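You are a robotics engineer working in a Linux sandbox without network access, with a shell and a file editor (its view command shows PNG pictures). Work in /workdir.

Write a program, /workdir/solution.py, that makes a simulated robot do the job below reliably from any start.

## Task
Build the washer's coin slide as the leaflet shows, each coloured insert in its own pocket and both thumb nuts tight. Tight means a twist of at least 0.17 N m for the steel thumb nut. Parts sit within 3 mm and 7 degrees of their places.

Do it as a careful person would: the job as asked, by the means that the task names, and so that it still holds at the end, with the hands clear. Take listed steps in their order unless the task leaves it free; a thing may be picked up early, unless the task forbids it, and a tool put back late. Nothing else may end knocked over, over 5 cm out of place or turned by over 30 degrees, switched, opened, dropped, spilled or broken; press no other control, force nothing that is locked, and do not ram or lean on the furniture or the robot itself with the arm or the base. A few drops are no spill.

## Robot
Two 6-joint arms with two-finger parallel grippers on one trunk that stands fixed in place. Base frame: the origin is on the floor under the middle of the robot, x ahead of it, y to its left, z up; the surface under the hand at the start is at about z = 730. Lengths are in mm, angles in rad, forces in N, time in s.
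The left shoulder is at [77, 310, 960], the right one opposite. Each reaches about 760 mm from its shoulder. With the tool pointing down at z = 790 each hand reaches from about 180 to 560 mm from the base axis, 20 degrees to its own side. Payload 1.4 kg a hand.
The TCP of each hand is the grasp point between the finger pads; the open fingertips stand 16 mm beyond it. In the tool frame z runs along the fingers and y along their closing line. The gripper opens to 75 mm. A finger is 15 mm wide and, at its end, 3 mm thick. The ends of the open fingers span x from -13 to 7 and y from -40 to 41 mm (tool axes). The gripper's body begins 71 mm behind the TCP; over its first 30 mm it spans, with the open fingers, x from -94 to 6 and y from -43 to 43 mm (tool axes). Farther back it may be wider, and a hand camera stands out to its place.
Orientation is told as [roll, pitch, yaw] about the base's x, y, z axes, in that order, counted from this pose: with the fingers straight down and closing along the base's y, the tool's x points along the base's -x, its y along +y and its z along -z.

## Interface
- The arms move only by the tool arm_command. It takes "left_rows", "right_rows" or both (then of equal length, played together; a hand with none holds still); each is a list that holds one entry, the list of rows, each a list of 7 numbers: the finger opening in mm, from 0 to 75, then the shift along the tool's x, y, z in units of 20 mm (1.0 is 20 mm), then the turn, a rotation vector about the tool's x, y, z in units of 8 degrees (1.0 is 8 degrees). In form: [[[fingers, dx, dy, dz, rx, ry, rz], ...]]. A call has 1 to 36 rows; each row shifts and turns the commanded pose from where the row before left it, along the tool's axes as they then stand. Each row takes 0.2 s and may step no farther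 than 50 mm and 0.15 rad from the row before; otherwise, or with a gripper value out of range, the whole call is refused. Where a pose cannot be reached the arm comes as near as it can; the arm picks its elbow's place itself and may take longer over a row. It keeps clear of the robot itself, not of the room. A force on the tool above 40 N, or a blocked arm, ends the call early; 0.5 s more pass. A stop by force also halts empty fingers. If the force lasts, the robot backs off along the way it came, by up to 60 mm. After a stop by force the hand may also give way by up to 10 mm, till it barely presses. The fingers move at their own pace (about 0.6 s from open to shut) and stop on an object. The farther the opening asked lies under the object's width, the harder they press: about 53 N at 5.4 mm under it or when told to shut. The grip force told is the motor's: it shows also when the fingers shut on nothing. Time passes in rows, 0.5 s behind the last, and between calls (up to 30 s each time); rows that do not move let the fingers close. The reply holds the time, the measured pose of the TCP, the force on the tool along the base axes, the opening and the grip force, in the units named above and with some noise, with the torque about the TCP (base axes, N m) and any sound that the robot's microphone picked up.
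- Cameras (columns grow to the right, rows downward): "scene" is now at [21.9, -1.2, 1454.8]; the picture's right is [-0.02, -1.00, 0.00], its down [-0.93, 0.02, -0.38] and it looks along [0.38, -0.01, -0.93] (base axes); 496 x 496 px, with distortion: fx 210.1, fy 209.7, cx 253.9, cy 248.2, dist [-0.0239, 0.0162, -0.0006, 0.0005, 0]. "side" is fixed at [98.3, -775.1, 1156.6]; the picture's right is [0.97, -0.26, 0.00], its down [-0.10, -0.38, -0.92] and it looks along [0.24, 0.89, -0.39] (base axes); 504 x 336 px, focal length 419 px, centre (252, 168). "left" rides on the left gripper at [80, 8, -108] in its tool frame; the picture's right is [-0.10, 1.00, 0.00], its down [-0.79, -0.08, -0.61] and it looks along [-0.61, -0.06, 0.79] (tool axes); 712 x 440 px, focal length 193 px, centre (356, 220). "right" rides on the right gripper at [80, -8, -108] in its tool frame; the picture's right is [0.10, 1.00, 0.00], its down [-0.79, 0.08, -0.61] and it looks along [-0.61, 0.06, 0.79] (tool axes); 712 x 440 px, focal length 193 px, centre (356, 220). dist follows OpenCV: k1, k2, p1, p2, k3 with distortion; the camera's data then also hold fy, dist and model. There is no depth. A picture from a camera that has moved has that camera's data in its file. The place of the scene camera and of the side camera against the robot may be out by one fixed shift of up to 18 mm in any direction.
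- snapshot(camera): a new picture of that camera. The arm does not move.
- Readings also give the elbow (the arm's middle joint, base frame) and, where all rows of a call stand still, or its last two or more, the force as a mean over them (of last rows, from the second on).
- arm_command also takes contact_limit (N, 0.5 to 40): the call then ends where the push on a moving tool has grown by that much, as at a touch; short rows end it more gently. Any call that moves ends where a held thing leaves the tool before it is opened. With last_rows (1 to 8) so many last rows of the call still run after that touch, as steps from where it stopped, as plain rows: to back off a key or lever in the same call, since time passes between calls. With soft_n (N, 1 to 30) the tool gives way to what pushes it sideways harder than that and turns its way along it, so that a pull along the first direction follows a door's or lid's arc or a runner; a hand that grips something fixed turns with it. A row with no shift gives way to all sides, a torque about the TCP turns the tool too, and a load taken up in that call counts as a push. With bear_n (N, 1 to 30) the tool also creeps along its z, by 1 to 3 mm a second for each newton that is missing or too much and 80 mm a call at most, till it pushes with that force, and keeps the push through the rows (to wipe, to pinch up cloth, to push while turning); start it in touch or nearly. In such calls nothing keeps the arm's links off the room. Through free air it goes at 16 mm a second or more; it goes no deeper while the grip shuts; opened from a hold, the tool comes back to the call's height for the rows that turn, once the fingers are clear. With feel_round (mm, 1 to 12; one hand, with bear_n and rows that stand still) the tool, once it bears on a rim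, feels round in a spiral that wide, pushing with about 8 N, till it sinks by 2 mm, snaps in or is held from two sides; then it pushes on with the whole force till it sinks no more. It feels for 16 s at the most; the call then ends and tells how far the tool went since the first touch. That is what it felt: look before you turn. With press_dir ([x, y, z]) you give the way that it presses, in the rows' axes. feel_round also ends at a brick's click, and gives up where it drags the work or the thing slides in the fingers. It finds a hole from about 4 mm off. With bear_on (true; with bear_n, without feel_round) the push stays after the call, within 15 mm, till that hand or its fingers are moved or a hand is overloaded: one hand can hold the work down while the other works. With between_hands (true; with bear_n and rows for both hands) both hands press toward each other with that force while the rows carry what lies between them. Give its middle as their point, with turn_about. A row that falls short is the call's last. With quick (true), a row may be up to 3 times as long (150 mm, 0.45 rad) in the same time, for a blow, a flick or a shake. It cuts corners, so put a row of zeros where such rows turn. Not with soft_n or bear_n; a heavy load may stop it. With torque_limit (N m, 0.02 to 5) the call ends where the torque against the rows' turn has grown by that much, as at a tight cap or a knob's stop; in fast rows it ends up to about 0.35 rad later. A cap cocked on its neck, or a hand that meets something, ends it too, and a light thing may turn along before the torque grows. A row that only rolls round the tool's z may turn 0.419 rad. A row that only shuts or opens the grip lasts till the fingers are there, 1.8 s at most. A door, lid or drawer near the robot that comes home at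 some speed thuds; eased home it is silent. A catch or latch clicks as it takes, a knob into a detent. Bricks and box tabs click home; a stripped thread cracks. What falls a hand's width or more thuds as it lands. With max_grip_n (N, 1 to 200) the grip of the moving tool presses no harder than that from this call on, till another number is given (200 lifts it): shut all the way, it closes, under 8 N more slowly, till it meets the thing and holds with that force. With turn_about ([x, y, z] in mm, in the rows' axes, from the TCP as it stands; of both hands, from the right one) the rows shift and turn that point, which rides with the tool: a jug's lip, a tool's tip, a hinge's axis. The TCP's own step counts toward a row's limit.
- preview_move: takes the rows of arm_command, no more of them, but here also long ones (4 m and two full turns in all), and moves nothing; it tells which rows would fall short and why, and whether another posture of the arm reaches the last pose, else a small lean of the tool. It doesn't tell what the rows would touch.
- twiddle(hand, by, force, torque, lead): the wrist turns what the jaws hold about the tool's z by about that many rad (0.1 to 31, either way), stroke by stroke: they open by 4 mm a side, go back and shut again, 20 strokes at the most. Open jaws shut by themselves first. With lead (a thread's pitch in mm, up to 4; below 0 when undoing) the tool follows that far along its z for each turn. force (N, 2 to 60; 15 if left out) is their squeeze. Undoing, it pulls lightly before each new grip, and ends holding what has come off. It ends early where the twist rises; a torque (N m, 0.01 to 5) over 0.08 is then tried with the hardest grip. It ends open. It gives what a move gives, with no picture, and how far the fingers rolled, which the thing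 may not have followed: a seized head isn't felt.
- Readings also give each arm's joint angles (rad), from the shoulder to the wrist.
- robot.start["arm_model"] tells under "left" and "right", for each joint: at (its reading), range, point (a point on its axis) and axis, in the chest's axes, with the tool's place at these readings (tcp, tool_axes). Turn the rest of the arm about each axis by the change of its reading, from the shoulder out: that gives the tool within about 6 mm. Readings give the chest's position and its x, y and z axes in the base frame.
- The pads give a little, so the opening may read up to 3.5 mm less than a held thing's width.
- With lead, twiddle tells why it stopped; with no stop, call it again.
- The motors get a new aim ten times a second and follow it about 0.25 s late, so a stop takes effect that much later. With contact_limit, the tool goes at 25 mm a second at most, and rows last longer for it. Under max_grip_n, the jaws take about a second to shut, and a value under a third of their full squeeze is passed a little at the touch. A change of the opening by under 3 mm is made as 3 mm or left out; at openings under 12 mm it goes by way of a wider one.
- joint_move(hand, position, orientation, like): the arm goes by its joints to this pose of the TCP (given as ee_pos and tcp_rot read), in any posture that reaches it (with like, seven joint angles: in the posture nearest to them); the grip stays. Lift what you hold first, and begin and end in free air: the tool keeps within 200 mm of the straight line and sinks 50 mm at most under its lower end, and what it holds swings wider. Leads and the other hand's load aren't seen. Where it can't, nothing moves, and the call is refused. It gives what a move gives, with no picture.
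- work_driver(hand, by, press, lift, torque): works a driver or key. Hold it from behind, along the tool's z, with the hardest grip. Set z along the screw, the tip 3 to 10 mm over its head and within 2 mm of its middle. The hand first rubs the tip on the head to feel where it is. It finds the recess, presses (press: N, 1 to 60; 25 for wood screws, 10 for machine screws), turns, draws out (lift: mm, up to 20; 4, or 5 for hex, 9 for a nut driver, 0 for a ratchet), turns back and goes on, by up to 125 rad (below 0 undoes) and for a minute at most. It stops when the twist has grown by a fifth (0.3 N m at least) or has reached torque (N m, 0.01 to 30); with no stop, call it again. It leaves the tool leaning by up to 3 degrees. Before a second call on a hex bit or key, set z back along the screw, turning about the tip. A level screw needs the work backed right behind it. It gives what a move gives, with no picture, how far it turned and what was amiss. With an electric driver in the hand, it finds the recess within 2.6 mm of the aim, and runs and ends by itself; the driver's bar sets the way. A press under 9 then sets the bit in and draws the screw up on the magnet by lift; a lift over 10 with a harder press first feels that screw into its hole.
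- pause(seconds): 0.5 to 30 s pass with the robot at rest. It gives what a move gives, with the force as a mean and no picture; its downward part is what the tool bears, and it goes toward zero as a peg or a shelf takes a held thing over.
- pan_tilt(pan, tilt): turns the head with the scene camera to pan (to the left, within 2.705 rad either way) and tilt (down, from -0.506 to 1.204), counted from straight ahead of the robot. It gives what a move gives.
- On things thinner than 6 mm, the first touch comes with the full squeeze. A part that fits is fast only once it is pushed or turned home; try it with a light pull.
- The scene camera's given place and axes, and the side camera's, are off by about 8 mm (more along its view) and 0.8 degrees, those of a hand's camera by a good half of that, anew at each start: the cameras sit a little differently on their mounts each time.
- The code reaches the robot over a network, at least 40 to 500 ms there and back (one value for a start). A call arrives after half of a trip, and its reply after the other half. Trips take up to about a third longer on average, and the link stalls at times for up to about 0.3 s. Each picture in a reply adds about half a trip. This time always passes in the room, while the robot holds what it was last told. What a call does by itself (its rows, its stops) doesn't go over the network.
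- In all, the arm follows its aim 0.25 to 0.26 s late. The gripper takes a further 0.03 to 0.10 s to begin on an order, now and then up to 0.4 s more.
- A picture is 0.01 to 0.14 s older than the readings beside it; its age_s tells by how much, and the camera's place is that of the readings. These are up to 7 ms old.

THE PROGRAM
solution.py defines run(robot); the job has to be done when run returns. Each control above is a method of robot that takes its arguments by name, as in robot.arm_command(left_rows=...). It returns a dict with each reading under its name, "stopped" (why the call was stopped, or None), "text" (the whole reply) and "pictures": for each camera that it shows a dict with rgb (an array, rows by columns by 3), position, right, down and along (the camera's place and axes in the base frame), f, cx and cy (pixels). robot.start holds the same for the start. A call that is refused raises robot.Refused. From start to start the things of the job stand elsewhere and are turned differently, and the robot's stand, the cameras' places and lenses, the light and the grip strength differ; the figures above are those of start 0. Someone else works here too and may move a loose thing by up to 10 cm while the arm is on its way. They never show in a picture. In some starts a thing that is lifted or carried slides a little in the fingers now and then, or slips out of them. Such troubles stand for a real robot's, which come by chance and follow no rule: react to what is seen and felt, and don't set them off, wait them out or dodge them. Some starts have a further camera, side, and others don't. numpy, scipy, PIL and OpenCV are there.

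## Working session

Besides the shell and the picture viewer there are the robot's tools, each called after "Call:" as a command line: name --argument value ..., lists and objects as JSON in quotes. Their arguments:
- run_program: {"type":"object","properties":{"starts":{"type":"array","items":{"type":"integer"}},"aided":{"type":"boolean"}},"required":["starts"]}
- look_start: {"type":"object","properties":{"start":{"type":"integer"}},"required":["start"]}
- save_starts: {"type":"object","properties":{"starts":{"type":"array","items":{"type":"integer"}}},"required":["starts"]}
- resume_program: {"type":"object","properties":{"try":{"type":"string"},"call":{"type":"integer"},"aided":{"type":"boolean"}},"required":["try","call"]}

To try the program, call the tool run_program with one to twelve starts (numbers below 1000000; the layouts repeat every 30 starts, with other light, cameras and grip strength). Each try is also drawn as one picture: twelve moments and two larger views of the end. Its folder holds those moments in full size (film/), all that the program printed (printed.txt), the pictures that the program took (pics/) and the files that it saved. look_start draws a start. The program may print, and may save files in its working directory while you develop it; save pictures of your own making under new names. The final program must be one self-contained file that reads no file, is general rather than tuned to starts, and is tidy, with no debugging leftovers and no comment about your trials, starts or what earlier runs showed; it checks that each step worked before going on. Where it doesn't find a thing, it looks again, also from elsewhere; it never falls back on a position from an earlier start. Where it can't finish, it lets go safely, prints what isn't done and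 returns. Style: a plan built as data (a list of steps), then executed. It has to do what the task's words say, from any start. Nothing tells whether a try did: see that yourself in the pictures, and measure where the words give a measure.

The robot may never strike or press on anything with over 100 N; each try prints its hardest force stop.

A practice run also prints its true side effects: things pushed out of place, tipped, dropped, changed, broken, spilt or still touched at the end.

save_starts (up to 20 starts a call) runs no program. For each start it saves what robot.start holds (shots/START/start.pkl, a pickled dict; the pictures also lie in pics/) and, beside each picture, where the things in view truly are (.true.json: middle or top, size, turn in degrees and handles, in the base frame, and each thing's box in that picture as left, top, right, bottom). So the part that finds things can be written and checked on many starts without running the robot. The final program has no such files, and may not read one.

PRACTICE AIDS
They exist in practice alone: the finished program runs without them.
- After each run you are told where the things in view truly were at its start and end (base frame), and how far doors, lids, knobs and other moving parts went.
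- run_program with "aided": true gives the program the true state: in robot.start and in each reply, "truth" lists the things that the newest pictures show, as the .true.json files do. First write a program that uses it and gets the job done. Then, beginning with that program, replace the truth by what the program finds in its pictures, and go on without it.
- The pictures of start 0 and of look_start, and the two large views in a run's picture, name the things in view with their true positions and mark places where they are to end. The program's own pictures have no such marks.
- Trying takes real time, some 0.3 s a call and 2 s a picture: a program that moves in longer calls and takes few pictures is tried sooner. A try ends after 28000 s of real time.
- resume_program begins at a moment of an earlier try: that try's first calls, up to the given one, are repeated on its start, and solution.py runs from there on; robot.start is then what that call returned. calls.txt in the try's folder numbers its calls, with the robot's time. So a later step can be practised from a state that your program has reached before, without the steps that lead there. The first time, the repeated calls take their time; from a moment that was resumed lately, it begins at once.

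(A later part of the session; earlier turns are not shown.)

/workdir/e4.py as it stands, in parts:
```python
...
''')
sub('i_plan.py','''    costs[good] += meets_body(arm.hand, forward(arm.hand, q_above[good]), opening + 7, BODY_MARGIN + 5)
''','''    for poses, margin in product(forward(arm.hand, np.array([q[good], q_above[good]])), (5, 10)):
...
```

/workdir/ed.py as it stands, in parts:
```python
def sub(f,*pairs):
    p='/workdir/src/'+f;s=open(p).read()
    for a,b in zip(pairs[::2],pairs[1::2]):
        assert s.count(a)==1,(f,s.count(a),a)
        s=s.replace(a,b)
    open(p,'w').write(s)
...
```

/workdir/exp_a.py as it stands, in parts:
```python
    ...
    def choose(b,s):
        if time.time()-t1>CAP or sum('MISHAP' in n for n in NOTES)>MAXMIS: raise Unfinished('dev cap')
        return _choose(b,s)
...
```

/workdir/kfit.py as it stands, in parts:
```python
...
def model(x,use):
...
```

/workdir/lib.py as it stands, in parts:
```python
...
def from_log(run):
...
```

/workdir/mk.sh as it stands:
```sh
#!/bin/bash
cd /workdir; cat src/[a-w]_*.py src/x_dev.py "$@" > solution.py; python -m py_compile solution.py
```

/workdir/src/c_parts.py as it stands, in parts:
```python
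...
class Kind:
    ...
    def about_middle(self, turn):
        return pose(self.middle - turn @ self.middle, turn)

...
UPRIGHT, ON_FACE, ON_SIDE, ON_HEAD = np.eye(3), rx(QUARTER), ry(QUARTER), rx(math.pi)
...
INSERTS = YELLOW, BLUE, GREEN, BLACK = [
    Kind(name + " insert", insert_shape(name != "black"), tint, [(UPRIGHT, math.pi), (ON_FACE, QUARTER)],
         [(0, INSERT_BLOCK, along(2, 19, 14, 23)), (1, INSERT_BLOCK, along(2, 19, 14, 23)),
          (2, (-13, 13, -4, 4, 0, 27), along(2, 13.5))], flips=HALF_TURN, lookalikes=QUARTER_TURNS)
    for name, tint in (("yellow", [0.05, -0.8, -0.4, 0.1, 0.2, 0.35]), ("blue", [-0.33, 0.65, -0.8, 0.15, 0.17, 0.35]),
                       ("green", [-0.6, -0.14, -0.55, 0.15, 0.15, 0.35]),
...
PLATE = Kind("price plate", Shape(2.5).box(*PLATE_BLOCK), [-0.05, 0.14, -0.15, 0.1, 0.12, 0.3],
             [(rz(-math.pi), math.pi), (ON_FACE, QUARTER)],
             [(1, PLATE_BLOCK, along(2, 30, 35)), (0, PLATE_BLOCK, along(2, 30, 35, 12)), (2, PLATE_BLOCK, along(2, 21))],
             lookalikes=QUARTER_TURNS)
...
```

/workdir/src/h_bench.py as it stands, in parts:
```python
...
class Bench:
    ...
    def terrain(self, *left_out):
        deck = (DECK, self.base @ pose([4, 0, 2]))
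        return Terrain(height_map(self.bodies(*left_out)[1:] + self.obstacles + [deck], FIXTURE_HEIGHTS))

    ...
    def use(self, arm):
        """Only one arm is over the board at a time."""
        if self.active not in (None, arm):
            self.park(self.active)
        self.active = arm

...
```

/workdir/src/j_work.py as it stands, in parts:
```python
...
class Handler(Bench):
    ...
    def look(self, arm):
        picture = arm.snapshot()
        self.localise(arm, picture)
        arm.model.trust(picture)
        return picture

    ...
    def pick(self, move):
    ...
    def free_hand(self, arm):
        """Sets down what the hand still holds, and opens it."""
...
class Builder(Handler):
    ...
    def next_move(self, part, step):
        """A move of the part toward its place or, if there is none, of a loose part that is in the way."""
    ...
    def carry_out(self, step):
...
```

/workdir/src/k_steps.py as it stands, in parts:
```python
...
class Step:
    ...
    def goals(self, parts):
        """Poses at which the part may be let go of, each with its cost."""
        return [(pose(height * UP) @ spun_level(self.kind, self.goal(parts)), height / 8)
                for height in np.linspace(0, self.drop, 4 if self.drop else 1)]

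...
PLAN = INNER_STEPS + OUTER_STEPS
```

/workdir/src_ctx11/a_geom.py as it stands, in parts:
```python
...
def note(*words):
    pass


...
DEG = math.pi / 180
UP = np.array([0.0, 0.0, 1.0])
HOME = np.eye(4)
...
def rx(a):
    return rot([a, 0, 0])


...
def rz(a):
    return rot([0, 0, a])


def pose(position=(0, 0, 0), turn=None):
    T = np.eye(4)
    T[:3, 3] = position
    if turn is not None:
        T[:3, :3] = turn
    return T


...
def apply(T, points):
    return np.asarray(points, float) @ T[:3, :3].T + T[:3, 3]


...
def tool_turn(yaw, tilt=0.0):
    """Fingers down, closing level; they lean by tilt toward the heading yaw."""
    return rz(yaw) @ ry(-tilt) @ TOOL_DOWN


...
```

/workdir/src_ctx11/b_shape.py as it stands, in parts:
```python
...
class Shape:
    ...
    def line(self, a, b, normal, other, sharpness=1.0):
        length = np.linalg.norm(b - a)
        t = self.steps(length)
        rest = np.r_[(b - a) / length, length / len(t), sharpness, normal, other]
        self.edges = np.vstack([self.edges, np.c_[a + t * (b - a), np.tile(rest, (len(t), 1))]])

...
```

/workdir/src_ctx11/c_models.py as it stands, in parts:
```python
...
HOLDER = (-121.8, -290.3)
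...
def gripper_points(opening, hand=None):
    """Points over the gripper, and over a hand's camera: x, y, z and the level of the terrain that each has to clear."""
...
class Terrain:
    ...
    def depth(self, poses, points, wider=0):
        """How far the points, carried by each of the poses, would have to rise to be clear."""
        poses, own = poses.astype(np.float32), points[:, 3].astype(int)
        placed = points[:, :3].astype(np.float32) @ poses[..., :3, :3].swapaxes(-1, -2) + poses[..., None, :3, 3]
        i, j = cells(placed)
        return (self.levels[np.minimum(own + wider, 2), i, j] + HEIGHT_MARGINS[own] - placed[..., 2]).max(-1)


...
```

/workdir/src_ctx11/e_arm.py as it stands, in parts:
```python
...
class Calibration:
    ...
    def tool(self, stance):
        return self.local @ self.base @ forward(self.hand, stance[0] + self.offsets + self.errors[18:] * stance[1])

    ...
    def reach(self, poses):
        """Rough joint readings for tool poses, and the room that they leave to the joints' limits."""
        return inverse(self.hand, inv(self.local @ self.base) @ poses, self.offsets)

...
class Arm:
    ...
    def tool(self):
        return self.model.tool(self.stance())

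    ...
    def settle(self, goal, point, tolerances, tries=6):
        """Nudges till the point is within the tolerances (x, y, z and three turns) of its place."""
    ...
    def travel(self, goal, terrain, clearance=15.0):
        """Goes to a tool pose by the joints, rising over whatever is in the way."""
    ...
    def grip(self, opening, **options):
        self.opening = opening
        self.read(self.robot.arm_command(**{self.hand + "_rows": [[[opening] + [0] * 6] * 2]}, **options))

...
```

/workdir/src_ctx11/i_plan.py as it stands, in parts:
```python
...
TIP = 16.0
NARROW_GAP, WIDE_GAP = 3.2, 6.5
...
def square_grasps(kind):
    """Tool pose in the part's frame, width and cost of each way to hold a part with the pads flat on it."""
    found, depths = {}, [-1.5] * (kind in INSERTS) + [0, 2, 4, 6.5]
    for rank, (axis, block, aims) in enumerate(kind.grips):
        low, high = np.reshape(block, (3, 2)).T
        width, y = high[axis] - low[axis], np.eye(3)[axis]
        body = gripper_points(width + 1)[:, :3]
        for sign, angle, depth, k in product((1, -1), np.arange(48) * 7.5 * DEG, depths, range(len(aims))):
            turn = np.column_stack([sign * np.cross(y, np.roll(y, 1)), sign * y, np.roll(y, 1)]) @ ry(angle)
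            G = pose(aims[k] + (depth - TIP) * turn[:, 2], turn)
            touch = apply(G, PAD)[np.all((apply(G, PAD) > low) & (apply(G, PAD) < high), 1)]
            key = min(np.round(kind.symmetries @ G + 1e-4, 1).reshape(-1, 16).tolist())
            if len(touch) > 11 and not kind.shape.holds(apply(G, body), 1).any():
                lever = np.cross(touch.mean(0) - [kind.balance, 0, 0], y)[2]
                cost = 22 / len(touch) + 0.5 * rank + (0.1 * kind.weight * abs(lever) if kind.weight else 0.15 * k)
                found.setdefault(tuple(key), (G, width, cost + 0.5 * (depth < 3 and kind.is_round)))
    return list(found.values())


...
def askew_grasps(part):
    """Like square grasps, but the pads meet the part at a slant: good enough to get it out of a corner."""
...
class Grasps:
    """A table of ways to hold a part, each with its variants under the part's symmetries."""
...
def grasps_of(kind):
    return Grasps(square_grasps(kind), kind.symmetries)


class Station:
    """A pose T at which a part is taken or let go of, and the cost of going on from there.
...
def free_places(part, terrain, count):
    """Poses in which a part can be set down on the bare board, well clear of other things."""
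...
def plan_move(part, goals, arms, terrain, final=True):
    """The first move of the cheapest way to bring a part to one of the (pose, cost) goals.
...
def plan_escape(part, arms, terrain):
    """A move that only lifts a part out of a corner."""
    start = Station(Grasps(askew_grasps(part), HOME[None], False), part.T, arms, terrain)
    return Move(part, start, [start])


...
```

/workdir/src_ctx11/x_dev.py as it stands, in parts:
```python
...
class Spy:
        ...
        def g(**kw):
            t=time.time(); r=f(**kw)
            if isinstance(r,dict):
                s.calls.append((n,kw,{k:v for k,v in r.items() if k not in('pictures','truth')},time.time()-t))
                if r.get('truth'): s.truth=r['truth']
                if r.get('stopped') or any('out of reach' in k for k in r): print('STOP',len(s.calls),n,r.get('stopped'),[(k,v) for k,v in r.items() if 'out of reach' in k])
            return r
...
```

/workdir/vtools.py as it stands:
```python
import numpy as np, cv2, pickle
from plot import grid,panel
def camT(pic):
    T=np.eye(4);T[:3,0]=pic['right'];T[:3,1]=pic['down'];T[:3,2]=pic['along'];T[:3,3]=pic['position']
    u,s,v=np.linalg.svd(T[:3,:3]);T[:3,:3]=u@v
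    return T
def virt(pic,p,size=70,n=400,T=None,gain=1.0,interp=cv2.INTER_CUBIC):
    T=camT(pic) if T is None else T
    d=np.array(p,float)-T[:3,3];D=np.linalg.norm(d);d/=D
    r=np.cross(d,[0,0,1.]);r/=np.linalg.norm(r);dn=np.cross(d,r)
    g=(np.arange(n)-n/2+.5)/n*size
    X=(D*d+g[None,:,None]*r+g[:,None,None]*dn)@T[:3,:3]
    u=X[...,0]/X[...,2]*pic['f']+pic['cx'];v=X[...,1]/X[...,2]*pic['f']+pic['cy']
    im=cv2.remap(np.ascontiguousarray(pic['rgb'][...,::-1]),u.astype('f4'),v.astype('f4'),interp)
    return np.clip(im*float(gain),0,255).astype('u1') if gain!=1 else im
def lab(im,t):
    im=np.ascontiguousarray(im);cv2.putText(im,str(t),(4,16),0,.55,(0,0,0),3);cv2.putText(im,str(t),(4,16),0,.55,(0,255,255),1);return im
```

```bash
cd /workdir && export OMP_NUM_THREADS=1 OPENBLAS_NUM_THREADS=1; cat > t84.py <<'E'
from lib import *
import lib
lib.note=lambda *a:None
b=from_log('028_start33');p=[p for p in b.parts if p.kind is PLATE][0];p.T=p.T@PLATE.lookalikes[1];terr=b.terrain(p);g=grasps_of(PLATE)
print(p.T.round(2))
st=Station(g,p.T,b.arms,terr)
for a in (0,1):
  for k in np.argsort(st.costs[a])[:12]:
    if np.isfinite(st.costs[a,k]): print(a,g.widths[k],st.costs[a,k],g.costs[k],st.tool(a,k)[:3,2],st.tool(a,k)[:3,0])
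m=plan_move(p,PLAN[-1].goals(b.parts),b.arms,terr);print(m.cost)
m=plan_escape(p,b.arms,terr);print(m.cost)
V=g.variants.reshape(-1,4,4);W=np.tile(g.widths,len(g.variants));C=np.tile(g.costs,len(g.variants));T=p.T@V
for arm in b.arms:
  cam=gripper_points(0,arm.hand)[len(gripper_points(0)):]
  for t,w,c in zip(T,W,C):
    if t[2,2]>-.2 or abs(t[2,1])>.55: continue
    q,room=arm.model.reach(t)
    d=max(terr.depth(t[None],gripper_points(w+2*gap))[0] for gap in (.5,NARROW_GAP))
    if d<2.5 and room>0: print(arm.hand,w,'c%.1f'%c,t[:3,2].round(2),t[:3,0].round(2),'tip',apply(t,[0,0,16.]).round(1),'depth %.1f room %.2f cam %.1f'%(d,room,terr.depth(t[None],cam)[0]))
E
python t84.py | head -50
```

```text
[[ -0.    -0.25  -0.97 -51.11]
 [ -1.     0.     0.    47.85]
 [  0.     0.97  -0.25  12.66]
 [  0.     0.     0.     1.  ]]
0 43.0 0.7875315 2.175 [ 0.7  -0.   -0.71] [-0.71  0.   -0.7 ]
0 43.0 0.82097787 1.9666666666666666 [ 0.6 -0.  -0.8] [-0.8  0.  -0.6]
0 43.0 0.9110459 2.0941176470588236 [ 0.79 -0.   -0.61] [-0.61  0.   -0.79]
0 43.0 1.1899714 2.071428571428571 [ 0.5  -0.   -0.87] [-0.87  0.   -0.5 ]
0 43.0 1.3777754 2.2666666666666666 [ 0.6 -0.  -0.8] [-0.8  0.  -0.6]
1 43.0 0.7875315 2.175 [ 0.7  -0.   -0.71] [-0.71  0.   -0.7 ]
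1 43.0 0.82097787 1.9666666666666666 [ 0.6 -0.  -0.8] [-0.8  0.  -0.6]
1 43.0 0.9110459 2.0941176470588236 [ 0.79 -0.   -0.61] [-0.61  0.   -0.79]
1 43.0 1.1899714 2.071428571428571 [ 0.5  -0.   -0.87] [-0.87  0.   -0.5 ]
1 43.0 1.3777754 2.2666666666666666 [ 0.6 -0.  -0.8] [-0.8  0.  -0.6]
inf
inf
left 43.0 c1.3 [ 0.96 -0.   -0.26] [-0.26 -0.   -0.96] tip [-80.1  47.9   5.1] depth 2.0 room 0.16 cam 60.6
left 43.0 c1.6 [ 0.96 -0.   -0.26] [-0.26 -0.   -0.96] tip [-62.7  47.9   9.6] depth -0.7 room 0.20 cam 60.2
left 43.0 c1.2 [ 0.96 -0.   -0.26] [-0.26 -0.   -0.96] tip [-78.2  47.9   4.5] depth 2.5 room 0.16 cam 61.1
left 43.0 c1.5 [ 0.92 -0.   -0.39] [-0.39  0.   -0.92] tip [-80.1  47.9   5.1] depth 1.7 room 0.45 cam 37.5
left 43.0 c1.8 [ 0.92 -0.   -0.39] [-0.39  0.   -0.92] tip [-62.7  47.9   9.6] depth -0.7 room 0.49 cam 38.5
left 43.0 c1.3 [ 0.92 -0.   -0.39] [-0.39  0.   -0.92] tip [-78.3  47.9   4.3] depth 2.5 room 0.45 cam 38.2
left 43.0 c1.6 [ 0.92 -0.   -0.39] [-0.39  0.   -0.92] tip [-60.9  47.9   8.8] depth 0.1 room 0.49 cam 39.3
left 43.0 c1.6 [ 0.86 -0.   -0.5 ] [-0.5   0.   -0.86] tip [-80.1  47.9   5.1] depth 1.3 room 0.73 cam 17.8
left 43.0 c1.9 [ 0.86 -0.   -0.5 ] [-0.5   0.   -0.86] tip [-62.7  47.9   9.6] depth -0.7 room 0.76 cam 14.7
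left 43.0 c1.5 [ 0.86 -0.   -0.5 ] [-0.5   0.   -0.86] tip [-78.4  47.9   4. ] depth 2.3 room 0.73 cam 18.8
left 43.0 c1.8 [ 0.86 -0.   -0.5 ] [-0.5   0.   -0.86] tip [-61.   47.9   8.6] depth 0.3 room 0.76 cam 16.2
left 43.0 c1.8 [ 0.79 -0.   -0.61] [-0.61  0.   -0.79] tip [-80.1  47.9   5.1] depth 0.8 room 0.87 cam -2.1
left 43.0 c2.1 [ 0.79 -0.   -0.61] [-0.61  0.   -0.79] tip [-85.   48.    3.8] depth 2.1 room 0.85 cam -10.8
left 43.0 c2.1 [ 0.79 -0.   -0.61] [-0.61  0.   -0.79] tip [-62.7  47.9   9.6] depth -0.7 room 0.93 cam -6.7
left 43.0 c1.4 [ 0.79 -0.   -0.61] [-0.61  0.   -0.79] tip [-78.6  47.9   3.8] depth 2.1 room 0.88 cam -0.9
left 43.0 c1.7 [ 0.79 -0.   -0.61] [-0.61  0.   -0.79] tip [-61.1  47.9   8.4] depth 0.5 room 0.94 cam -5.4
left 43.0 c1.5 [ 0.79 -0.   -0.61] [-0.61  0.   -0.79] tip [-59.6  47.9   7.2] depth 1.7 room 0.94 cam -4.2
left 43.0 c1.9 [ 0.7  -0.   -0.71] [-0.71  0.   -0.7 ] tip [-80.1  47.9   5.1] depth 0.3 room 0.97 cam -22.1
left 43.0 c2.1 [ 0.7  -0.   -0.71] [-0.71  0.   -0.7 ] tip [-85.   48.    3.8] depth 1.5 room 0.96 cam -30.8
left 43.0 c2.2 [ 0.7  -0.   -0.71] [-0.71  0.   -0.7 ] tip [-62.7  47.9   9.6] depth -0.7 room 1.04 cam -26.6
left 43.0 c1.4 [ 0.7  -0.   -0.71] [-0.71  0.   -0.7 ] tip [-78.7  47.9   3.6] depth 1.7 room 0.98 cam -20.6
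left 43.0 c1.7 [ 0.7  -0.   -0.71] [-0.71  0.   -0.7 ] tip [-61.3  47.9   8.2] depth 0.7 room 1.05 cam -25.2
left 43.0 c1.5 [ 0.7  -0.   -0.71] [-0.71  0.   -0.7 ] tip [-59.9  47.9   6.8] depth 2.1 room 1.05 cam -23.8
left 43.0 c2.0 [ 0.6 -0.  -0.8] [-0.8  0.  -0.6] tip [-80.1  47.9   5.1] depth -0.4 room 1.06 cam -41.7
left 43.0 c2.1 [ 0.6 -0.  -0.8] [-0.8  0.  -0.6] tip [-85.   48.    3.8] depth 0.9 room 1.07 cam -40.4
left 43.0 c2.3 [ 0.6 -0.  -0.8] [-0.8  0.  -0.6] tip [-62.7  47.9   9.6] depth -0.8 room 1.01 cam -46.2
left 43.0 c1.4 [ 0.6 -0.  -0.8] [-0.8  0.  -0.6] tip [-78.9  47.9   3.5] depth 1.2 room 1.05 cam -40.1
left 43.0 c1.7 [ 0.6 -0.  -0.8] [-0.8  0.  -0.6] tip [-61.5  47.9   8. ] depth 0.8 room 1.00 cam -44.6
left 43.0 c2.1 [ 0.5  -0.   -0.87] [-0.87  0.   -0.5 ] tip [-80.1  47.9   5.1] depth -1.0 room 0.96 cam -60.6
left 43.0 c2.2 [ 0.5  -0.   -0.87] [-0.87  0.   -0.5 ] tip [-85.   48.    3.8] depth 0.2 room 0.97 cam -59.3
left 43.0 c1.4 [ 0.5  -0.   -0.87] [-0.87  0.   -0.5 ] tip [-79.1  47.9   3.3] depth 0.7 room 0.95 cam -58.9
left 43.0 c1.5 [ 0.5  -0.   -0.87] [-0.87  0.   -0.5 ] tip [-84.   47.9   2.1] depth 2.0 room 0.97 cam -57.6
right 43.0 c1.3 [ 0.96 -0.   -0.26] [-0.26 -0.   -0.96] tip [-80.1  47.9   5.1] depth 2.0 room 0.56 cam 59.6
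right 43.0 c1.6 [ 0.96 -0.   -0.26] [-0.26 -0.   -0.96] tip [-62.7  47.9   9.6] depth -0.7 room 0.59 cam 59.2
```

```bash
cd /workdir && cat > /tmp/e.py <<'E'
from ed import *
sub('i_plan.py','''    start = Station(Grasps(askew_grasps(part), HOME[None], False), part.T, arms, terrain)
''','''    grasps = Grasps(askew_grasps(part) + square_grasps(part.kind), HOME[None], False)
    start = Station(grasps, part.T, arms, terrain)
''')
E
python /tmp/e.py; export OMP_NUM_THREADS=1 OPENBLAS_NUM_THREADS=1; cat > t85.py <<'E'
from lib import *
import lib
lib.note=lambda *a:None
for run in ('028_start33','028_start40','028_start60'):
    b=from_log(run);p=[p for p in b.parts if p.kind is PLATE][0];p.built_in=None
    for h in range(0,360,60):
        p.T=pose([-130,-20,2.5],rz(h*DEG)@ON_FACE)@pose(-PLATE.middle);s=''
        for _ in range(4):
            try: m=b.next_move(p,PLAN[-1])
            except Mishap: s+=' NONE';break
            s+=' %s %.1f w%d up%.0f%s |'%(m.arm.hand[0],m.cost,m.width,m.target[2,2],'' if m.square else ' ESC');p.T=m.target
            if m.final or not m.square: break
        print(run,h,s,flush=True)
E
time python t85.py
```

```text
028_start33 0  l 2.0 w43 up0 ESC |
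028_start33 60  l 2.5 w42 up0 ESC |
028_start33 120  r 2.5 w42 up0 ESC |
028_start33 180  l 2.0 w43 up0 ESC |
028_start33 240  l 2.5 w42 up0 ESC |
028_start33 300  l 2.4 w43 up0 ESC |
028_start40 0  l 2.0 w43 up0 ESC |
028_start40 60  r 2.3 w43 up0 ESC |
028_start40 120  l 2.5 w42 up0 ESC |
028_start40 180  l 2.0 w43 up0 ESC |
028_start40 240  r 2.1 w43 up0 ESC |
028_start40 300  l 2.5 w42 up0 ESC |
028_start60 0  l 2.0 w43 up0 ESC |
028_start60 60  r 2.0 w43 up0 ESC |
028_start60 120  l 2.5 w42 up0 ESC |
028_start60 180  l 2.0 w43 up0 ESC |
028_start60 240  r 2.0 w43 up0 ESC |
028_start60 300  l 2.5 w42 up0 ESC |
real	1m41.128s
user	1m38.315s
sys	0m1.253s
```

```bash
cd /workdir && cat > /tmp/e.py <<'E'
from ed import *
sub('i_plan.py','''    found, depths = {}, [-1.5] * (kind in INSERTS) + [0, 2, 4, 6.5]
''','''    shallow = [-4, -2.7, -1.4] if kind is PLATE else [-1.5] if kind in INSERTS else []
    found, depths = {}, shallow + [0, 2, 4, 6.5]
''')
E
python /tmp/e.py; export OMP_NUM_THREADS=1 OPENBLAS_NUM_THREADS=1; time python t85.py
```

```text
028_start33 0  r 12.2 w43 up0 | r 7.2 w43 up1 | r 0.9 w5 up1 |
028_start33 60  l 12.4 w42 up0 | l 6.9 w43 up1 | l 0.7 w5 up1 |
028_start33 120  l 12.3 w43 up0 | l 6.9 w43 up1 | l 0.7 w5 up1 |
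028_start33 180  l 11.9 w43 up0 | l 6.9 w43 up1 | l 0.7 w5 up1 |
028_start33 240  r 12.4 w43 up0 | r 7.2 w43 up1 | r 0.9 w5 up1 |
028_start33 300  r 12.7 w42 up0 | r 7.2 w43 up1 | r 0.9 w5 up1 |
028_start40 0  l 11.5 w43 up0 | l 6.5 w43 up1 | l 0.3 w5 up1 |
028_start40 60  r 11.7 w43 up0 | r 6.5 w43 up1 | l 0.3 w5 up1 |
028_start40 120  r 12.3 w42 up0 | r 6.5 w43 up1 | l 0.3 w5 up1 |
028_start40 180  l 7.7 w43 up1 | l 0.3 w5 up1 |
028_start40 240  r 11.6 w43 up0 | r 6.5 w43 up1 | l 0.3 w5 up1 |
028_start40 300  r 12.3 w42 up0 | r 6.5 w43 up1 | l 0.3 w5 up1 |
028_start60 0  l 11.6 w43 up0 | l 6.6 w43 up1 | l 0.4 w5 up1 |
028_start60 60  r 11.9 w43 up0 | r 7.0 w43 up1 | r 0.7 w5 up1 |
028_start60 120  l 13.2 w43 up0 | l 7.3 w43 up1 | l 0.4 w5 up1 |
028_start60 180  l 9.1 w43 up1 | l 0.4 w5 up1 |
028_start60 240  r 11.9 w43 up0 | r 6.8 w43 up1 | l 0.6 w5 up1 |
028_start60 300  l 12.2 w43 up0 | l 6.6 w43 up1 | l 0.4 w5 up1 |
real	3m47.000s
user	3m41.245s
sys	0m1.653s
```

```bash
cd /workdir && cat > steps_plate.py <<'E'
STEPS=[];TIGHTEN=False;CAP=1500;MAXMIS=6
def EXTRA(b):
    st=PLAN[17];b.carry_out(PLAN[14]);p=b.choose(st)
    arm=b.arms[1];b.use(arm);arm.opening=0.0
    side=1 if int(abs(b.robot.start['left_ee_pos'][1])*10)%2 else -1
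    T=pose([HOLDER[0]+side*13,HOLDER[1],36+16],tool_turn(0))
    arm.travel(pose(30*UP)@T,b.terrain(),7);b.look(arm);arm.line(T);b.look(arm);arm.settle(T,TIP*UP,np.array([1,1,1,.03,.03,.03]))
    arm.line(pose([-side*9,0,0])@T,2.);arm.line(pose([side*2,0,30])@T,4.);arm.grip(75)
    note('pushed',side,[],p)
    b.carry_out(st)
    p=[x for x in b.parts if x.kind is PLATE][0];p.built_in=None
    terrain=b.terrain(p)
    m=plan_move(p,[(T,0) for T in free_places(p,terrain,60) if T[2,2]>.9 and T[0,3]>-160],b.arms,terrain,False)
    b.pick(m);arm=m.arm
    arm.travel(pose(20*UP)@m.target@PLATE.about_middle(rx(.25))@m.grasp,b.terrain(),7);arm.held=None;arm.grip(75)
    p.T=m.target;b.free_hand(arm);note('dropped',[],p)
    b.carry_out(st)
E
./mk.sh exp_a.py steps_plate.py; python names.py
```

```text
undefined set()
unused {'__getattr__', '__init__'}
unknown attrs set()
```

Call:
run_program --starts '[33,4,8,11]' --aided true

```text
start 33: the program ran to its end; ended at 823 s after 405 calls; force stops 0; side effects: none; picture: runs/029_start33/film.png
truly, at the start (base frame, mm): coin carrier middle [381.0, -25.0, 765.0], turned -92.0 degrees; guide roller middle [620.0, 177.0, 749.0], turned -82.0 degrees; guide roller middle [413.0, 291.0, 749.0], turned -60.0 degrees; guide roller middle [624.0, -108.0, 749.0], turned 20.0 degrees; guide roller middle [323.0, 247.0, 749.0], turned 178.0 degrees; return spring middle [485.0, 215.0, 748.0], turned -102.0 degrees; return spring middle [325.0, -27.0, 748.0], turned -103.0 degrees; ratchet bar middle [610.0, -192.0, 750.0], turned 140.0 degrees; yellow coin insert middle [446.0, -118.0, 753.0], turned -97.0 degrees; black blank insert middle [518.0, -335.0, 753.0], turned 146.0 degrees; blue coin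 insert middle [448.0, -50.0, 753.0], turned -116.0 degrees; green coin insert middle [445.0, -364.0, 743.0], turned 0.0 degrees; black blank insert middle [641.0, 14.0, 753.0], turned 97.0 degrees; yellow coin insert middle [481.0, -169.0, 753.0], turned -124.0 degrees; chute cover middle [393.0, 195.0, 761.0], turned -92.0 degrees; price plate middle [405.0, -286.0, 761.0], turned -92.0 degrees
truly, at the end (base frame, mm): coin carrier middle [381.0, -25.0, 765.0], turned -92.0 degrees; guide roller middle [620.0, 177.0, 749.0], turned -82.0 degrees; guide roller middle [413.0, 291.0, 749.0], turned -60.0 degrees; guide roller middle [624.0, -108.0, 749.0], turned 20.0 degrees; guide roller middle [323.0, 247.0, 749.0], turned 178.0 degrees; return spring middle [485.0, 215.0, 748.0], turned -102.0 degrees; return spring middle [325.0, -27.0, 748.0], turned -103.0 degrees; ratchet bar middle [610.0, -192.0, 750.0], turned 140.0 degrees; yellow coin insert middle [446.0, -118.0, 753.0], turned -97.0 degrees; black blank insert middle [518.0, -335.0, 753.0], turned 146.0 degrees; blue coin insert middle [448.0, -50.0, 753.0], turned -116.0 degrees; green coin insert middle [445.0, -364.0, 743.0], turned 0.0 degrees; black blank insert middle [641.0, 14.0, 753.0], turned 97.0 degrees; yellow coin insert middle [481.0, -169.0, 753.0], turned -124.0 degrees; chute cover middle [537.0, 26.0, 799.0], turned -92.0 degrees; price plate middle [537.0, 39.0, 817.0], turned 88.0 degrees
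Not done: guide roller, guide roller, guide roller, guide roller, coin carrier, ratchet bar, return spring, return spring, black insert, yellow insert, blue insert, green insert, yellow insert, black insert, thumb nut, thumb nut
cpu 93 real 1493 mishaps []

start 4: the program ran to its end; ended at 1036 s after 393 calls; force stops 0; side effects: none; picture: runs/029_start4/film.png
truly, at the start (base frame, mm): coin carrier middle [405.0, 32.0, 765.0], turned -88.0 degrees; guide roller middle [666.0, 55.0, 749.0], turned 51.0 degrees; guide roller middle [465.0, 51.0, 749.0], turned -79.0 degrees; guide roller middle [556.0, 355.0, 749.0], turned -146.0 degrees; guide roller middle [496.0, 254.0, 749.0], turned 82.0 degrees; return spring middle [643.0, 272.0, 748.0], turned 117.0 degrees; return spring middle [671.0, 343.0, 745.0], turned -3.0 degrees; ratchet bar middle [329.0, 81.0, 750.0], turned -25.0 degrees; yellow coin insert middle [356.0, -227.0, 753.0], turned 52.0 degrees; black blank insert middle [460.0, 81.0, 753.0], turned 7.0 degrees; blue coin insert middle [336.0, -181.0, 753.0], turned 135.0 degrees; green coin insert middle [495.0, -275.0, 753.0], turned 56.0 degrees; black blank insert middle [668.0, -312.0, 734.0], turned 1.0 degrees; yellow coin insert middle [418.0, -230.0, 753.0], turned 61.0 degrees; chute cover middle [407.0, 362.0, 754.0], turned 67.0 degrees; price plate middle [445.0, -227.0, 761.0], turned -88.0 degrees
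truly, at the end (base frame, mm): coin carrier middle [405.0, 32.0, 765.0], turned -88.0 degrees; guide roller middle [666.0, 55.0, 749.0], turned 51.0 degrees; guide roller middle [465.0, 51.0, 749.0], turned -79.0 degrees; guide roller middle [556.0, 355.0, 749.0], turned -146.0 degrees; guide roller middle [503.0, 253.0, 749.0], turned 83.0 degrees; return spring middle [643.0, 272.0, 748.0], turned 117.0 degrees; return spring middle [671.0, 343.0, 745.0], turned -3.0 degrees; ratchet bar middle [329.0, 81.0, 750.0], turned -25.0 degrees; yellow coin insert middle [356.0, -227.0, 753.0], turned 52.0 degrees; black blank insert middle [460.0, 81.0, 753.0], turned 7.0 degrees; blue coin insert middle [336.0, -181.0, 753.0], turned 135.0 degrees; green coin insert middle [495.0, -275.0, 753.0], turned 56.0 degrees; black blank insert middle [668.0, -312.0, 734.0], turned 1.0 degrees; yellow coin insert middle [418.0, -230.0, 753.0], turned 61.0 degrees; chute cover middle [557.0, 93.0, 799.0], turned -88.0 degrees; price plate middle [479.0, 256.0, 752.0], turned 80.0 degrees
Stopped: dev cap
Not done: guide roller, guide roller, guide roller, guide roller, coin carrier, ratchet bar, return spring, return spring, black insert, yellow insert, blue insert, green insert, yellow insert, black insert, thumb nut, thumb nut, price plate
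cpu 264 real 1524 mishaps []

start 8: the program ran to its end; ended at 564 s after 269 calls; force stops 0; side effects: none; picture: runs/029_start8/film.png
truly, at the start (base frame, mm): coin carrier middle [404.0, 91.0, 765.0], turned -90.0 degrees; guide roller middle [629.0, 373.0, 749.0], turned 107.0 degrees; guide roller middle [316.0, 255.0, 739.0], turned 140.0 degrees; guide roller middle [607.0, 301.0, 749.0], turned -27.0 degrees; guide roller middle [617.0, 454.0, 739.0], turned 3.0 degrees; return spring middle [486.0, 342.0, 748.0], turned -92.0 degrees; return spring middle [655.0, 185.0, 748.0], turned -172.0 degrees; ratchet bar middle [398.0, -246.0, 747.0], turned 118.0 degrees; yellow coin insert middle [353.0, 23.0, 753.0], turned -73.0 degrees; black blank insert middle [459.0, 5.0, 753.0], turned -137.0 degrees; blue coin insert middle [575.0, -120.0, 753.0], turned 50.0 degrees; green coin insert middle [557.0, -225.0, 753.0], turned 176.0 degrees; black blank insert middle [352.0, -209.0, 753.0], turned 82.0 degrees; yellow coin insert middle [608.0, -214.0, 753.0], turned -172.0 degrees; chute cover middle [353.0, 368.0, 759.0], turned -90.0 degrees; price plate middle [438.0, -169.0, 761.0], turned -90.0 degrees
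truly, at the end (base frame, mm): coin carrier middle [404.0, 91.0, 765.0], turned -90.0 degrees; guide roller middle [629.0, 373.0, 749.0], turned 107.0 degrees; guide roller middle [316.0, 255.0, 739.0], turned 140.0 degrees; guide roller middle [607.0, 301.0, 749.0], turned -27.0 degrees; guide roller middle [617.0, 454.0, 739.0], turned 3.0 degrees; return spring middle [486.0, 342.0, 748.0], turned -92.0 degrees; return spring middle [655.0, 185.0, 748.0], turned -172.0 degrees; ratchet bar middle [398.0, -246.0, 747.0], turned 118.0 degrees; yellow coin insert middle [353.0, 23.0, 753.0], turned -73.0 degrees; black blank insert middle [458.0, 4.0, 753.0], turned -136.0 degrees; blue coin insert middle [575.0, -120.0, 753.0], turned 50.0 degrees; green coin insert middle [557.0, -225.0, 753.0], turned 176.0 degrees; black blank insert middle [352.0, -209.0, 753.0], turned 82.0 degrees; yellow coin insert middle [608.0, -214.0, 753.0], turned -172.0 degrees; chute cover middle [559.0, 148.0, 799.0], turned -89.0 degrees; price plate middle [559.0, 161.0, 817.0], turned 90.0 degrees
Not done: guide roller, guide roller, guide roller, guide roller, coin carrier, ratchet bar, return spring, return spring, black insert, yellow insert, blue insert, green insert, yellow insert, black insert, thumb nut, thumb nut
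cpu 74 real 915 mishaps []

start 11: the program ran to its end; ended at 898 s after 473 calls; force stops 0; side effects: none; picture: runs/029_start11/film.png
truly, at the start (base frame, mm): coin carrier middle [322.0, 30.0, 762.0], turned -91.0 degrees; guide roller middle [616.0, 212.0, 749.0], turned -135.0 degrees; guide roller middle [481.0, 408.0, 739.0], turned 6.0 degrees; guide roller middle [519.0, 331.0, 749.0], turned 28.0 degrees; guide roller middle [626.0, 390.0, 739.0], turned 30.0 degrees; return spring middle [418.0, 289.0, 748.0], turned 17.0 degrees; return spring middle [599.0, 322.0, 748.0], turned -61.0 degrees; ratchet bar middle [279.0, -249.0, 736.0], turned -106.0 degrees; yellow coin insert middle [616.0, -66.0, 753.0], turned 36.0 degrees; black blank insert middle [431.0, -85.0, 753.0], turned 74.0 degrees; blue coin insert middle [505.0, -305.0, 743.0], turned 90.0 degrees; green coin insert middle [438.0, -144.0, 753.0], turned -23.0 degrees; black blank insert middle [531.0, -296.0, 734.0], turned 170.0 degrees; yellow coin insert middle [435.0, -186.0, 753.0], turned 118.0 degrees; chute cover middle [346.0, 213.0, 761.0], turned -2.0 degrees; price plate middle [408.0, -215.0, 761.0], turned -88.0 degrees
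truly, at the end (base frame, mm): coin carrier middle [322.0, 30.0, 762.0], turned -91.0 degrees; guide roller middle [616.0, 212.0, 749.0], turned -135.0 degrees; guide roller middle [481.0, 408.0, 739.0], turned 6.0 degrees; guide roller middle [519.0, 331.0, 749.0], turned 28.0 degrees; guide roller middle [626.0, 390.0, 739.0], turned 30.0 degrees; return spring middle [414.0, 304.0, 748.0], turned 22.0 degrees; return spring middle [599.0, 322.0, 748.0], turned -61.0 degrees; ratchet bar middle [279.0, -249.0, 736.0], turned -106.0 degrees; yellow coin insert middle [616.0, -66.0, 753.0], turned 36.0 degrees; black blank insert middle [431.0, -85.0, 753.0], turned 74.0 degrees; blue coin insert middle [505.0, -305.0, 743.0], turned 90.0 degrees; green coin insert middle [438.0, -144.0, 753.0], turned -23.0 degrees; black blank insert middle [531.0, -296.0, 734.0], turned 170.0 degrees; yellow coin insert middle [435.0, -186.0, 753.0], turned 118.0 degrees; chute cover middle [517.0, 106.0, 799.0], turned -88.0 degrees; price plate middle [310.0, 165.0, 761.0], turned -155.0 degrees
Stopped: the price plate would not go to its place
Not done: guide roller, guide roller, guide roller, guide roller, coin carrier, ratchet bar, return spring, return spring, black insert, yellow insert, blue insert, green insert, yellow insert, black insert, thumb nut, thumb nut, price plate
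cpu 179 real 1476 mishaps ['389 MISHAP the price plate is not there']
```

```bash
cd /workdir; for s in 33 4 8 11; do echo == $s; n=$(grep -n "pushed" runs/029_start$s/notes.txt | cut -d: -f1); tail -n +$n runs/029_start$s/notes.txt | grep "pushed\|dropped\|MOVE\|inspect\|searched\|down\|MISHAP\|TIME\|SLID\|REST" | sed 's/#[0-9]*([0-9.]*) //g' | cut -c1-170; done
```

```text
== 33
102 pushed -1 T[-1 -0 -0.0] tilt6
111 inspect price plate 0.39 0.49 lead 1.56 [-1.92 0.36 0.32] [0.00 0.00 1.00] [0.00 0.09 1.00] T[1 -1 -0.3] tilt6
111 MOVE price plate right [-124 -290 21] True True 1.82 43.00 [-0.68 -0.00 -0.73] [-0.61 0.00 -0.79]
136 down [1.2 1.3 -0.9|-0.4 -0.3 0.5] [-0.24 -0.18 0.00] [0.00 0.00 0.00]
142 down [0.8 0.7 -1.0|-0.4 -0.3 0.5] [-0.79 -0.75 0.00] [0.00 0.00 0.00]
149 down [-0.3 0.1 -1.0|-0.5 -0.1 0.3] [-1.13 -1.08 0.00] [0.00 0.00 0.00]
157 down [1.5 0.8 -1.2|-0.1 -0.5 -0.4] [-1.01 -1.11 0.00] [1.05 0.76 0.00]
169 down [-0.4 2.4 -1.1|0.2 0.0 0.1] [-1.22 -1.12 0.00] [-0.40 1.24 0.00]
191 down [-0.6 0.4 -1.2|-0.3 -0.1 0.2] [-1.20 -1.63 0.00] [-1.30 0.00 0.00]
210 down [0.4 -0.6 -1.0|-0.6 -0.4 0.1] [-1.53 -1.81 0.00] [-0.40 -1.24 0.00]
220 down [0.2 -2.0 -1.1|-0.6 -0.4 -0.7] [-1.89 -2.09 0.00] [1.05 -0.76 0.00]
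232 down [1.3 0.3 -1.2|0.2 -0.9 -0.5] [-1.52 -1.55 0.00] [1.99 1.15 0.00]
236 down [-1.8 0.3 -1.2|0.2 -0.4 -0.1] [-1.21 -1.19 0.00] [0.00 2.30 0.00]
243 down [-3.2 0.5 -1.1|0.6 -0.1 -0.7] [-0.42 -0.28 0.00] [-1.99 1.15 0.00]
251 down [-1.9 -1.3 -1.3|-0.2 -0.4 -0.0] [0.13 0.01 0.00] [-1.99 -1.15 0.00]
259 down [0.5 -1.7 -1.2|-0.3 -0.9 -0.4] [0.09 0.07 0.00] [-0.00 -2.30 0.00]
271 down [2.6 -1.1 -9.6|-0.4 -1.2 -0.5] [-0.12 -0.21 0.00] [1.99 -1.15 0.00]
273 down [2.7 -1.1 -4.9|-0.4 -1.1 -0.6] [-0.12 -0.21 0.00] [1.99 -1.15 0.00]
278 TIME price plate 998 56 541
293 dropped T[-7 -16 -19.0] tilt90
303 searched [-129 161 52 342] []
311 inspect price plate 0.24 0.57 lead 1.98 [-0.14 0.43 -0.06] [0.00 1.00 0.00] [0.00 1.00 0.00] T[-1 0 -0.2] tilt90
311 MOVE price plate left [10 180 2] False True 14.81 43.00 [-0.13 -0.00 -0.99] [-0.13 0.00 -0.99]
333 down [5.6 -0.1 1.7|0.1 -0.8 -0.5] [-0.30 0.04 0.00] [0.00 0.00 0.00]
336 MOVE price plate left [36 248 2] False True 7.58 43.00 [0.49 0.00 -0.87] [-0.87 -0.00 -0.50]
354 down [-0.6 -1.3 -0.1|-0.0 0.1 -0.3] [-0.30 0.04 0.00] [0.00 0.00 0.00]
365 inspect price plate 0.43 0.43 lead 1.93 [-0.04 0.26 -0.43] [0.00 -0.00 1.00] [-0.00 -0.00 1.00] T[-1 -1 -0.2] tilt0
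365 MOVE price plate left [15 230 21] True True 1.24 43.00 [-0.38 0.00 -0.92] [-0.38 0.00 -0.92]
397 down [1.1 -0.4 -6.5|0.3 0.4 -0.3] [-0.27 0.13 0.00] [0.00 0.00 0.00]
399 down [0.3 -0.0 -4.7|0.4 0.5 0.2] [-0.27 0.13 0.00] [0.00 0.00 0.00]
404 TIME price plate 1487 93 816
== 4
98 pushed -1 T[1 -1 -0.0] tilt5
106 inspect price plate 0.44 0.58 lead 2.31 [1.41 -0.84 0.13] [0.00 0.00 1.00] [0.00 -0.08 1.00] T[-0 -0 -0.2] tilt5
106 MOVE price plate left [-121 -291 21] True True 1.91 5.00 [-0.79 -0.08 -0.61] [-0.79 -0.00 -0.61]
133 down [0.1 -1.0 -3.1|-0.3 -0.9 -1.1] [-0.27 0.12 0.00] [0.00 0.00 0.00]
135 down [-0.7 -0.6 -9.5|-0.1 0.5 -0.5] [-0.27 0.12 0.00] [0.00 0.00 0.00]
140 TIME price plate 548 61 308
154 dropped T[15 -6 -9.0] tilt59
164 searched [-231 59 52 342] []
172 inspect price plate 0.31 0.12 lead 1.29 [-0.41 0.68 -0.08] [-0.00 1.00 0.00] [-0.02 1.00 -0.09] T[93 128 -10.5] tilt59
182 searched [-262 -18 -83 207] ['guide roller']
191 inspect price plate 0.32 0.13 lead 1.03 [2.79 -0.31 -0.59] [0.04 0.99 -0.15] [0.13 0.98 0.14] T[-48 266 -18.5] tilt59
208 searched [-171 120 -220 71] ['guide roller']
216 inspect price plate 0.19 0.12 lead 0.79 [4.18 1.95 0.19] [-0.05 0.99 -0.15] [0.00 1.00 0.00] T[-83 151 -63.3] tilt59
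226 searched [-138 153 -107 184] []
234 inspect price plate 0.31 0.17 lead 1.19 [2.63 -1.09 2.22] [-0.05 0.97 0.24] [0.23 0.94 -0.23] T[-83 259 -33.4] tilt59
251 searched [-136 154 -212 78] ['guide roller']
260 inspect price plate 0.17 0.17 lead 1.25 [-15 -2 1] [0.09 -0.04 1.00] [-0.03 0.09 -1.00] T[-48 383 -18.0] tilt59
266 inspect price plate 0.17 0.13 lead 1.15 [-15 -2 0] [0.09 -0.04 1.00] [0.03 0.11 0.99] T[-48 382 -17.6] tilt59
276 searched [-153 137 -334 -44] ['guide roller']
285 inspect price plate 0.20 0.24 lead 1.05 [-4 14 -17] [-0.00 -0.00 1.00] [-0.96 -0.29 -0.00] T[39 220 -11.9] tilt59
291 inspect price plate 0.20 0.16 lead 1.06 [-11 8 -7] [-0.00 -0.00 1.00] [0.37 -0.14 0.92] T[46 226 -22.1] tilt59
308 searched [-251 39 -188 103] ['guide roller']
316 inspect price plate 0.25 0.22 lead 1.33 [2.94 2.27 -0.85] [0.00 1.00 0.00] [0.01 1.00 0.02] T[-118 306 -18.7] tilt59
322 inspect price plate 0.25 0.19 lead 1.10 [2.81 3.12 0.81] [0.00 1.00 0.00] [0.02 1.00 -0.08] T[-118 306 -20.3] tilt59
328 inspect price plate 0.25 0.17 lead 1.00 [3.59 3.41 0.47] [0.00 1.00 0.00] [-0.04 0.99 0.11] T[-119 305 -20.0] tilt59
347 searched [-101 189 -263 28] ['guide roller']
355 inspect price plate 0.18 0.22 lead 1.18 [2.92 -4.39 -1.99] [0.17 0.98 0.08] [0.02 1.00 0.02] T[-120 264 -18.4] tilt59
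361 inspect price plate 0.18 0.22 lead 1.07 [2.84 -4.63 -2.19] [0.17 0.98 0.08] [0.05 1.00 0.02] T[-120 265 -18.2] tilt59
367 inspect price plate 0.18 0.21 lead 1.14 [4 -11 -3] [0.17 0.98 0.08] [-0.01 1.00 0.05] T[-122 271 -17.5] tilt59
384 searched [-99 192 -214 76] ['guide roller']
392 inspect price plate 0.19 0.33 lead 1.14 [15 7 9] [-0.34 0.93 0.16] [0.23 0.96 -0.15] T[-192 411 -8.5] tilt59
== 8
107 pushed 1 T[-2 0 -0.0] tilt9
116 inspect price plate 0.42 0.59 lead 1.47 [-2.14 0.06 -0.11] [-0.00 0.00 1.00] [-0.00 0.15 0.99] T[0 -0 0.1] tilt9
116 MOVE price plate left [-124 -290 21] True True 0.81 5.00 [-0.60 0.15 -0.79] [-0.61 0.00 -0.79]
137 down [-0.9 -0.2 -9.0|-0.1 0.7 -0.5] [-0.29 0.09 0.00] [0.00 0.00 0.00]
139 down [-0.5 -0.0 -5.8|-0.1 0.4 -1.4] [-0.29 0.09 0.00] [0.00 0.00 0.00]
144 TIME price plate 508 48 315
158 dropped T[20 -38 -7.0] tilt64
177 searched [-231 59 -203 87] []
186 inspect price plate 0.36 0.56 lead 1.99 [0.07 -0.19 0.13] [0.14 0.88 0.45] [0.15 0.89 0.44] T[-0 -1 0.1] tilt64
186 MOVE price plate left [-66 -96 14] False True 11.80 43.00 [-0.44 0.15 -0.89] [-0.00 0.00 -1.00]
199 SLID [-0.1 -1.0 -0.7|3.9 0.1 -0.1]
203 down [-1.0 -0.3 2.5|-0.3 0.2 -0.3] [-0.30 -0.05 0.00] [0.00 0.00 0.00]
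208 MOVE price plate left [-87 281 4] False True 5.98 43.00 [0.59 0.00 -0.81] [-0.79 -0.00 -0.61]
222 SLID [-1.8 -0.0 -0.8|-0.1 -0.0 0.0]
224 SLID [-4.0 -0.0 1.8|0.1 -0.0 0.0]
224 down [-4.6 1.3 1.1|-0.0 -0.5 -0.2] [-0.29 0.08 0.00] [0.00 0.00 0.00]
236 inspect price plate 0.35 0.49 lead 1.42 [0.13 0.42 0.23] [-0.00 0.00 1.00] [0.00 0.00 1.00] T[-2 -1 0.1] tilt0
236 MOVE price plate left [-85 79 21] True True 0.30 5.00 [0.26 -0.00 -0.97] [0.26 -0.00 -0.97]
257 down [2.8 -0.3 -0.4|0.0 -0.4 -0.3] [-0.29 0.09 0.00] [0.00 0.00 0.00]
261 down [-1.4 -0.5 -7.6|0.0 0.9 -0.3] [-1.57 0.23 0.00] [0.00 0.00 0.00]
263 down [-1.9 -0.3 -5.4|0.0 1.4 0.4] [-1.57 0.23 0.00] [0.00 0.00 0.00]
268 TIME price plate 909 74 559
== 11
119 pushed 1 T[-2 -2 -0.0] tilt9
128 inspect price plate 0.44 0.57 lead 1.20 [-2.08 -0.49 0.03] [-0.00 -0.00 1.00] [-0.00 0.15 0.99] T[0 -1 -0.1] tilt9
128 MOVE price plate left [-124 -290 21] True True 0.81 5.00 [-0.60 0.15 -0.78] [-0.61 0.00 -0.79]
152 down [-0.3 -0.1 -6.0|-0.0 0.9 0.0] [-0.27 0.12 0.00] [0.00 0.00 0.00]
154 down [0.0 -0.0 -4.5|0.0 0.5 -1.4] [-0.27 0.12 0.00] [0.00 0.00 0.00]
159 TIME price plate 470 43 294
183 dropped T[-9 0 -13.0] tilt90
193 searched [-262 25 -101 189] []
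201 inspect price plate 0.36 0.59 lead 2.16 [0.07 0.08 -0.12] [0.27 0.96 0.01] [0.26 0.97 0.01] T[-1 -0 0.5] tilt90
201 MOVE price plate left [-128 44 7] False True 17.90 42.00 [-0.26 -0.01 -0.97] [-0.00 -0.00 -1.00]
217 down [-0.5 0.5 0.3|-0.1 0.0 -0.1] [-0.23 0.19 0.00] [0.00 0.00 0.00]
220 MOVE price plate right [-121 -57 3] False True 11.63 43.00 [-0.00 -0.01 -1.00] [-0.00 -0.00 -1.00]
236 down [-1.0 -0.0 1.4|0.0 0.4 -0.1] [-0.30 -0.05 0.00] [0.00 0.00 0.00]
239 MOVE price plate right [-206 -331 3] False True 6.75 43.00 [0.64 0.00 -0.77] [-0.79 -0.00 -0.61]
254 down [-0.1 -0.3 0.4|0.2 -0.2 -0.1] [-0.17 -0.25 0.00] [0.00 0.00 0.00]
266 inspect price plate 0.24 0.28 lead 2.82 [-5 8 -25] [0.01 0.01 1.00] [0.00 1.00 0.00] T[-1 16 -0.5] tilt90
266 MOVE price plate left [-122 167 3] False True 11.49 43.00 [0.00 -0.00 -1.00] [-0.00 -0.00 -1.00]
277 SLID [-0.1 -0.2 -1.9|-5.0 0.0 -0.1]
279 SLID [0.1 0.1 1.9|5.0 0.1 0.0]
281 SLID [-0.0 -0.3 -1.9|-5.4 -0.1 -0.0]
285 down [0.1 0.1 -0.4|-0.2 0.0 -0.1] [-0.30 -0.02 0.00] [0.00 0.00 0.00]
288 MOVE price plate left [-103 284 3] False True 6.26 43.00 [0.63 -0.00 -0.78] [-0.79 -0.00 -0.61]
304 down [1.3 0.2 0.5|-0.1 -0.5 -0.1] [-0.29 0.06 0.00] [0.00 0.00 0.00]
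315 inspect price plate 0.37 0.52 lead 1.56 [0.19 0.04 -1.00] [0.00 -0.00 1.00] [0.01 -0.02 -1.00] T[-3 0 0.6] tilt180
315 MOVE price plate left [17 146 20] False False 0.02 8.00 [-0.10 0.01 -0.99] [-0.10 0.01 -0.99]
326 REST 5.01 [16 146 41]
335 down [2.1 -0.5 1.9|-0.1 -0.4 -0.0] [-0.29 0.06 0.00] [0.00 0.00 0.00]
338 MOVE price plate left [17 146 21] False False 0.05 8.00 [-0.10 0.01 -0.99] [-0.10 0.01 -0.99]
355 REST 5.01 [18 146 42]
361 down [-0.2 0.2 1.4|-0.0 0.1 0.1] [-0.29 0.06 0.00] [0.00 0.00 0.00]
364 MOVE price plate left [18 146 21] False False 0.05 46.00 [0.14 -0.03 -0.99] [0.14 -0.03 -0.99]
377 REST 5.01 [19 146 41]
383 down [-1.1 0.1 0.5|0.2 0.2 -0.1] [-0.29 0.06 0.00] [0.00 0.00 0.00]
386 MOVE price plate left [17 146 20] False False 0.04 8.00 [-0.10 0.01 -0.99] [-0.10 0.01 -0.99]
389 MISHAP the price plate is not there
399 inspect price plate 0.59 0.21 lead 1.46 [-18 -1 -18] [-0.00 -0.01 -1.00] [-0.00 1.00 0.00] T[-2 -14 -0.6] tilt90
405 inspect price plate 0.59 0.56 lead 2.05 [-17 -14 -18] [-0.00 -0.01 -1.00] [-0.00 1.00 0.00] T[-3 -0 -0.6] tilt90
405 MOVE price plate left [0 132 3] False True 20.83 42.00 [-0.26 -0.00 -0.97] [-0.26 -0.00 -0.97]
423 down [-2.6 -0.0 1.3|-0.1 0.7 0.8] [-0.30 -0.04 0.00] [0.00 0.00 0.00]
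426 MOVE price plate left [-123 282 3] False True 13.45 43.00 [-0.13 0.01 -0.99] [-0.13 0.00 -0.99]
447 down [0.4 -1.1 0.7|-0.1 -0.1 -0.5] [-0.16 0.25 0.00] [0.00 0.00 0.00]
450 MOVE price plate right [-188 -178 3] False True 7.19 43.00 [0.49 -0.00 -0.87] [-0.87 0.00 -0.50]
469 down [0.4 -0.8 0.6|0.2 0.0 -0.4] [-0.15 -0.26 0.00] [0.00 0.00 0.00]
```

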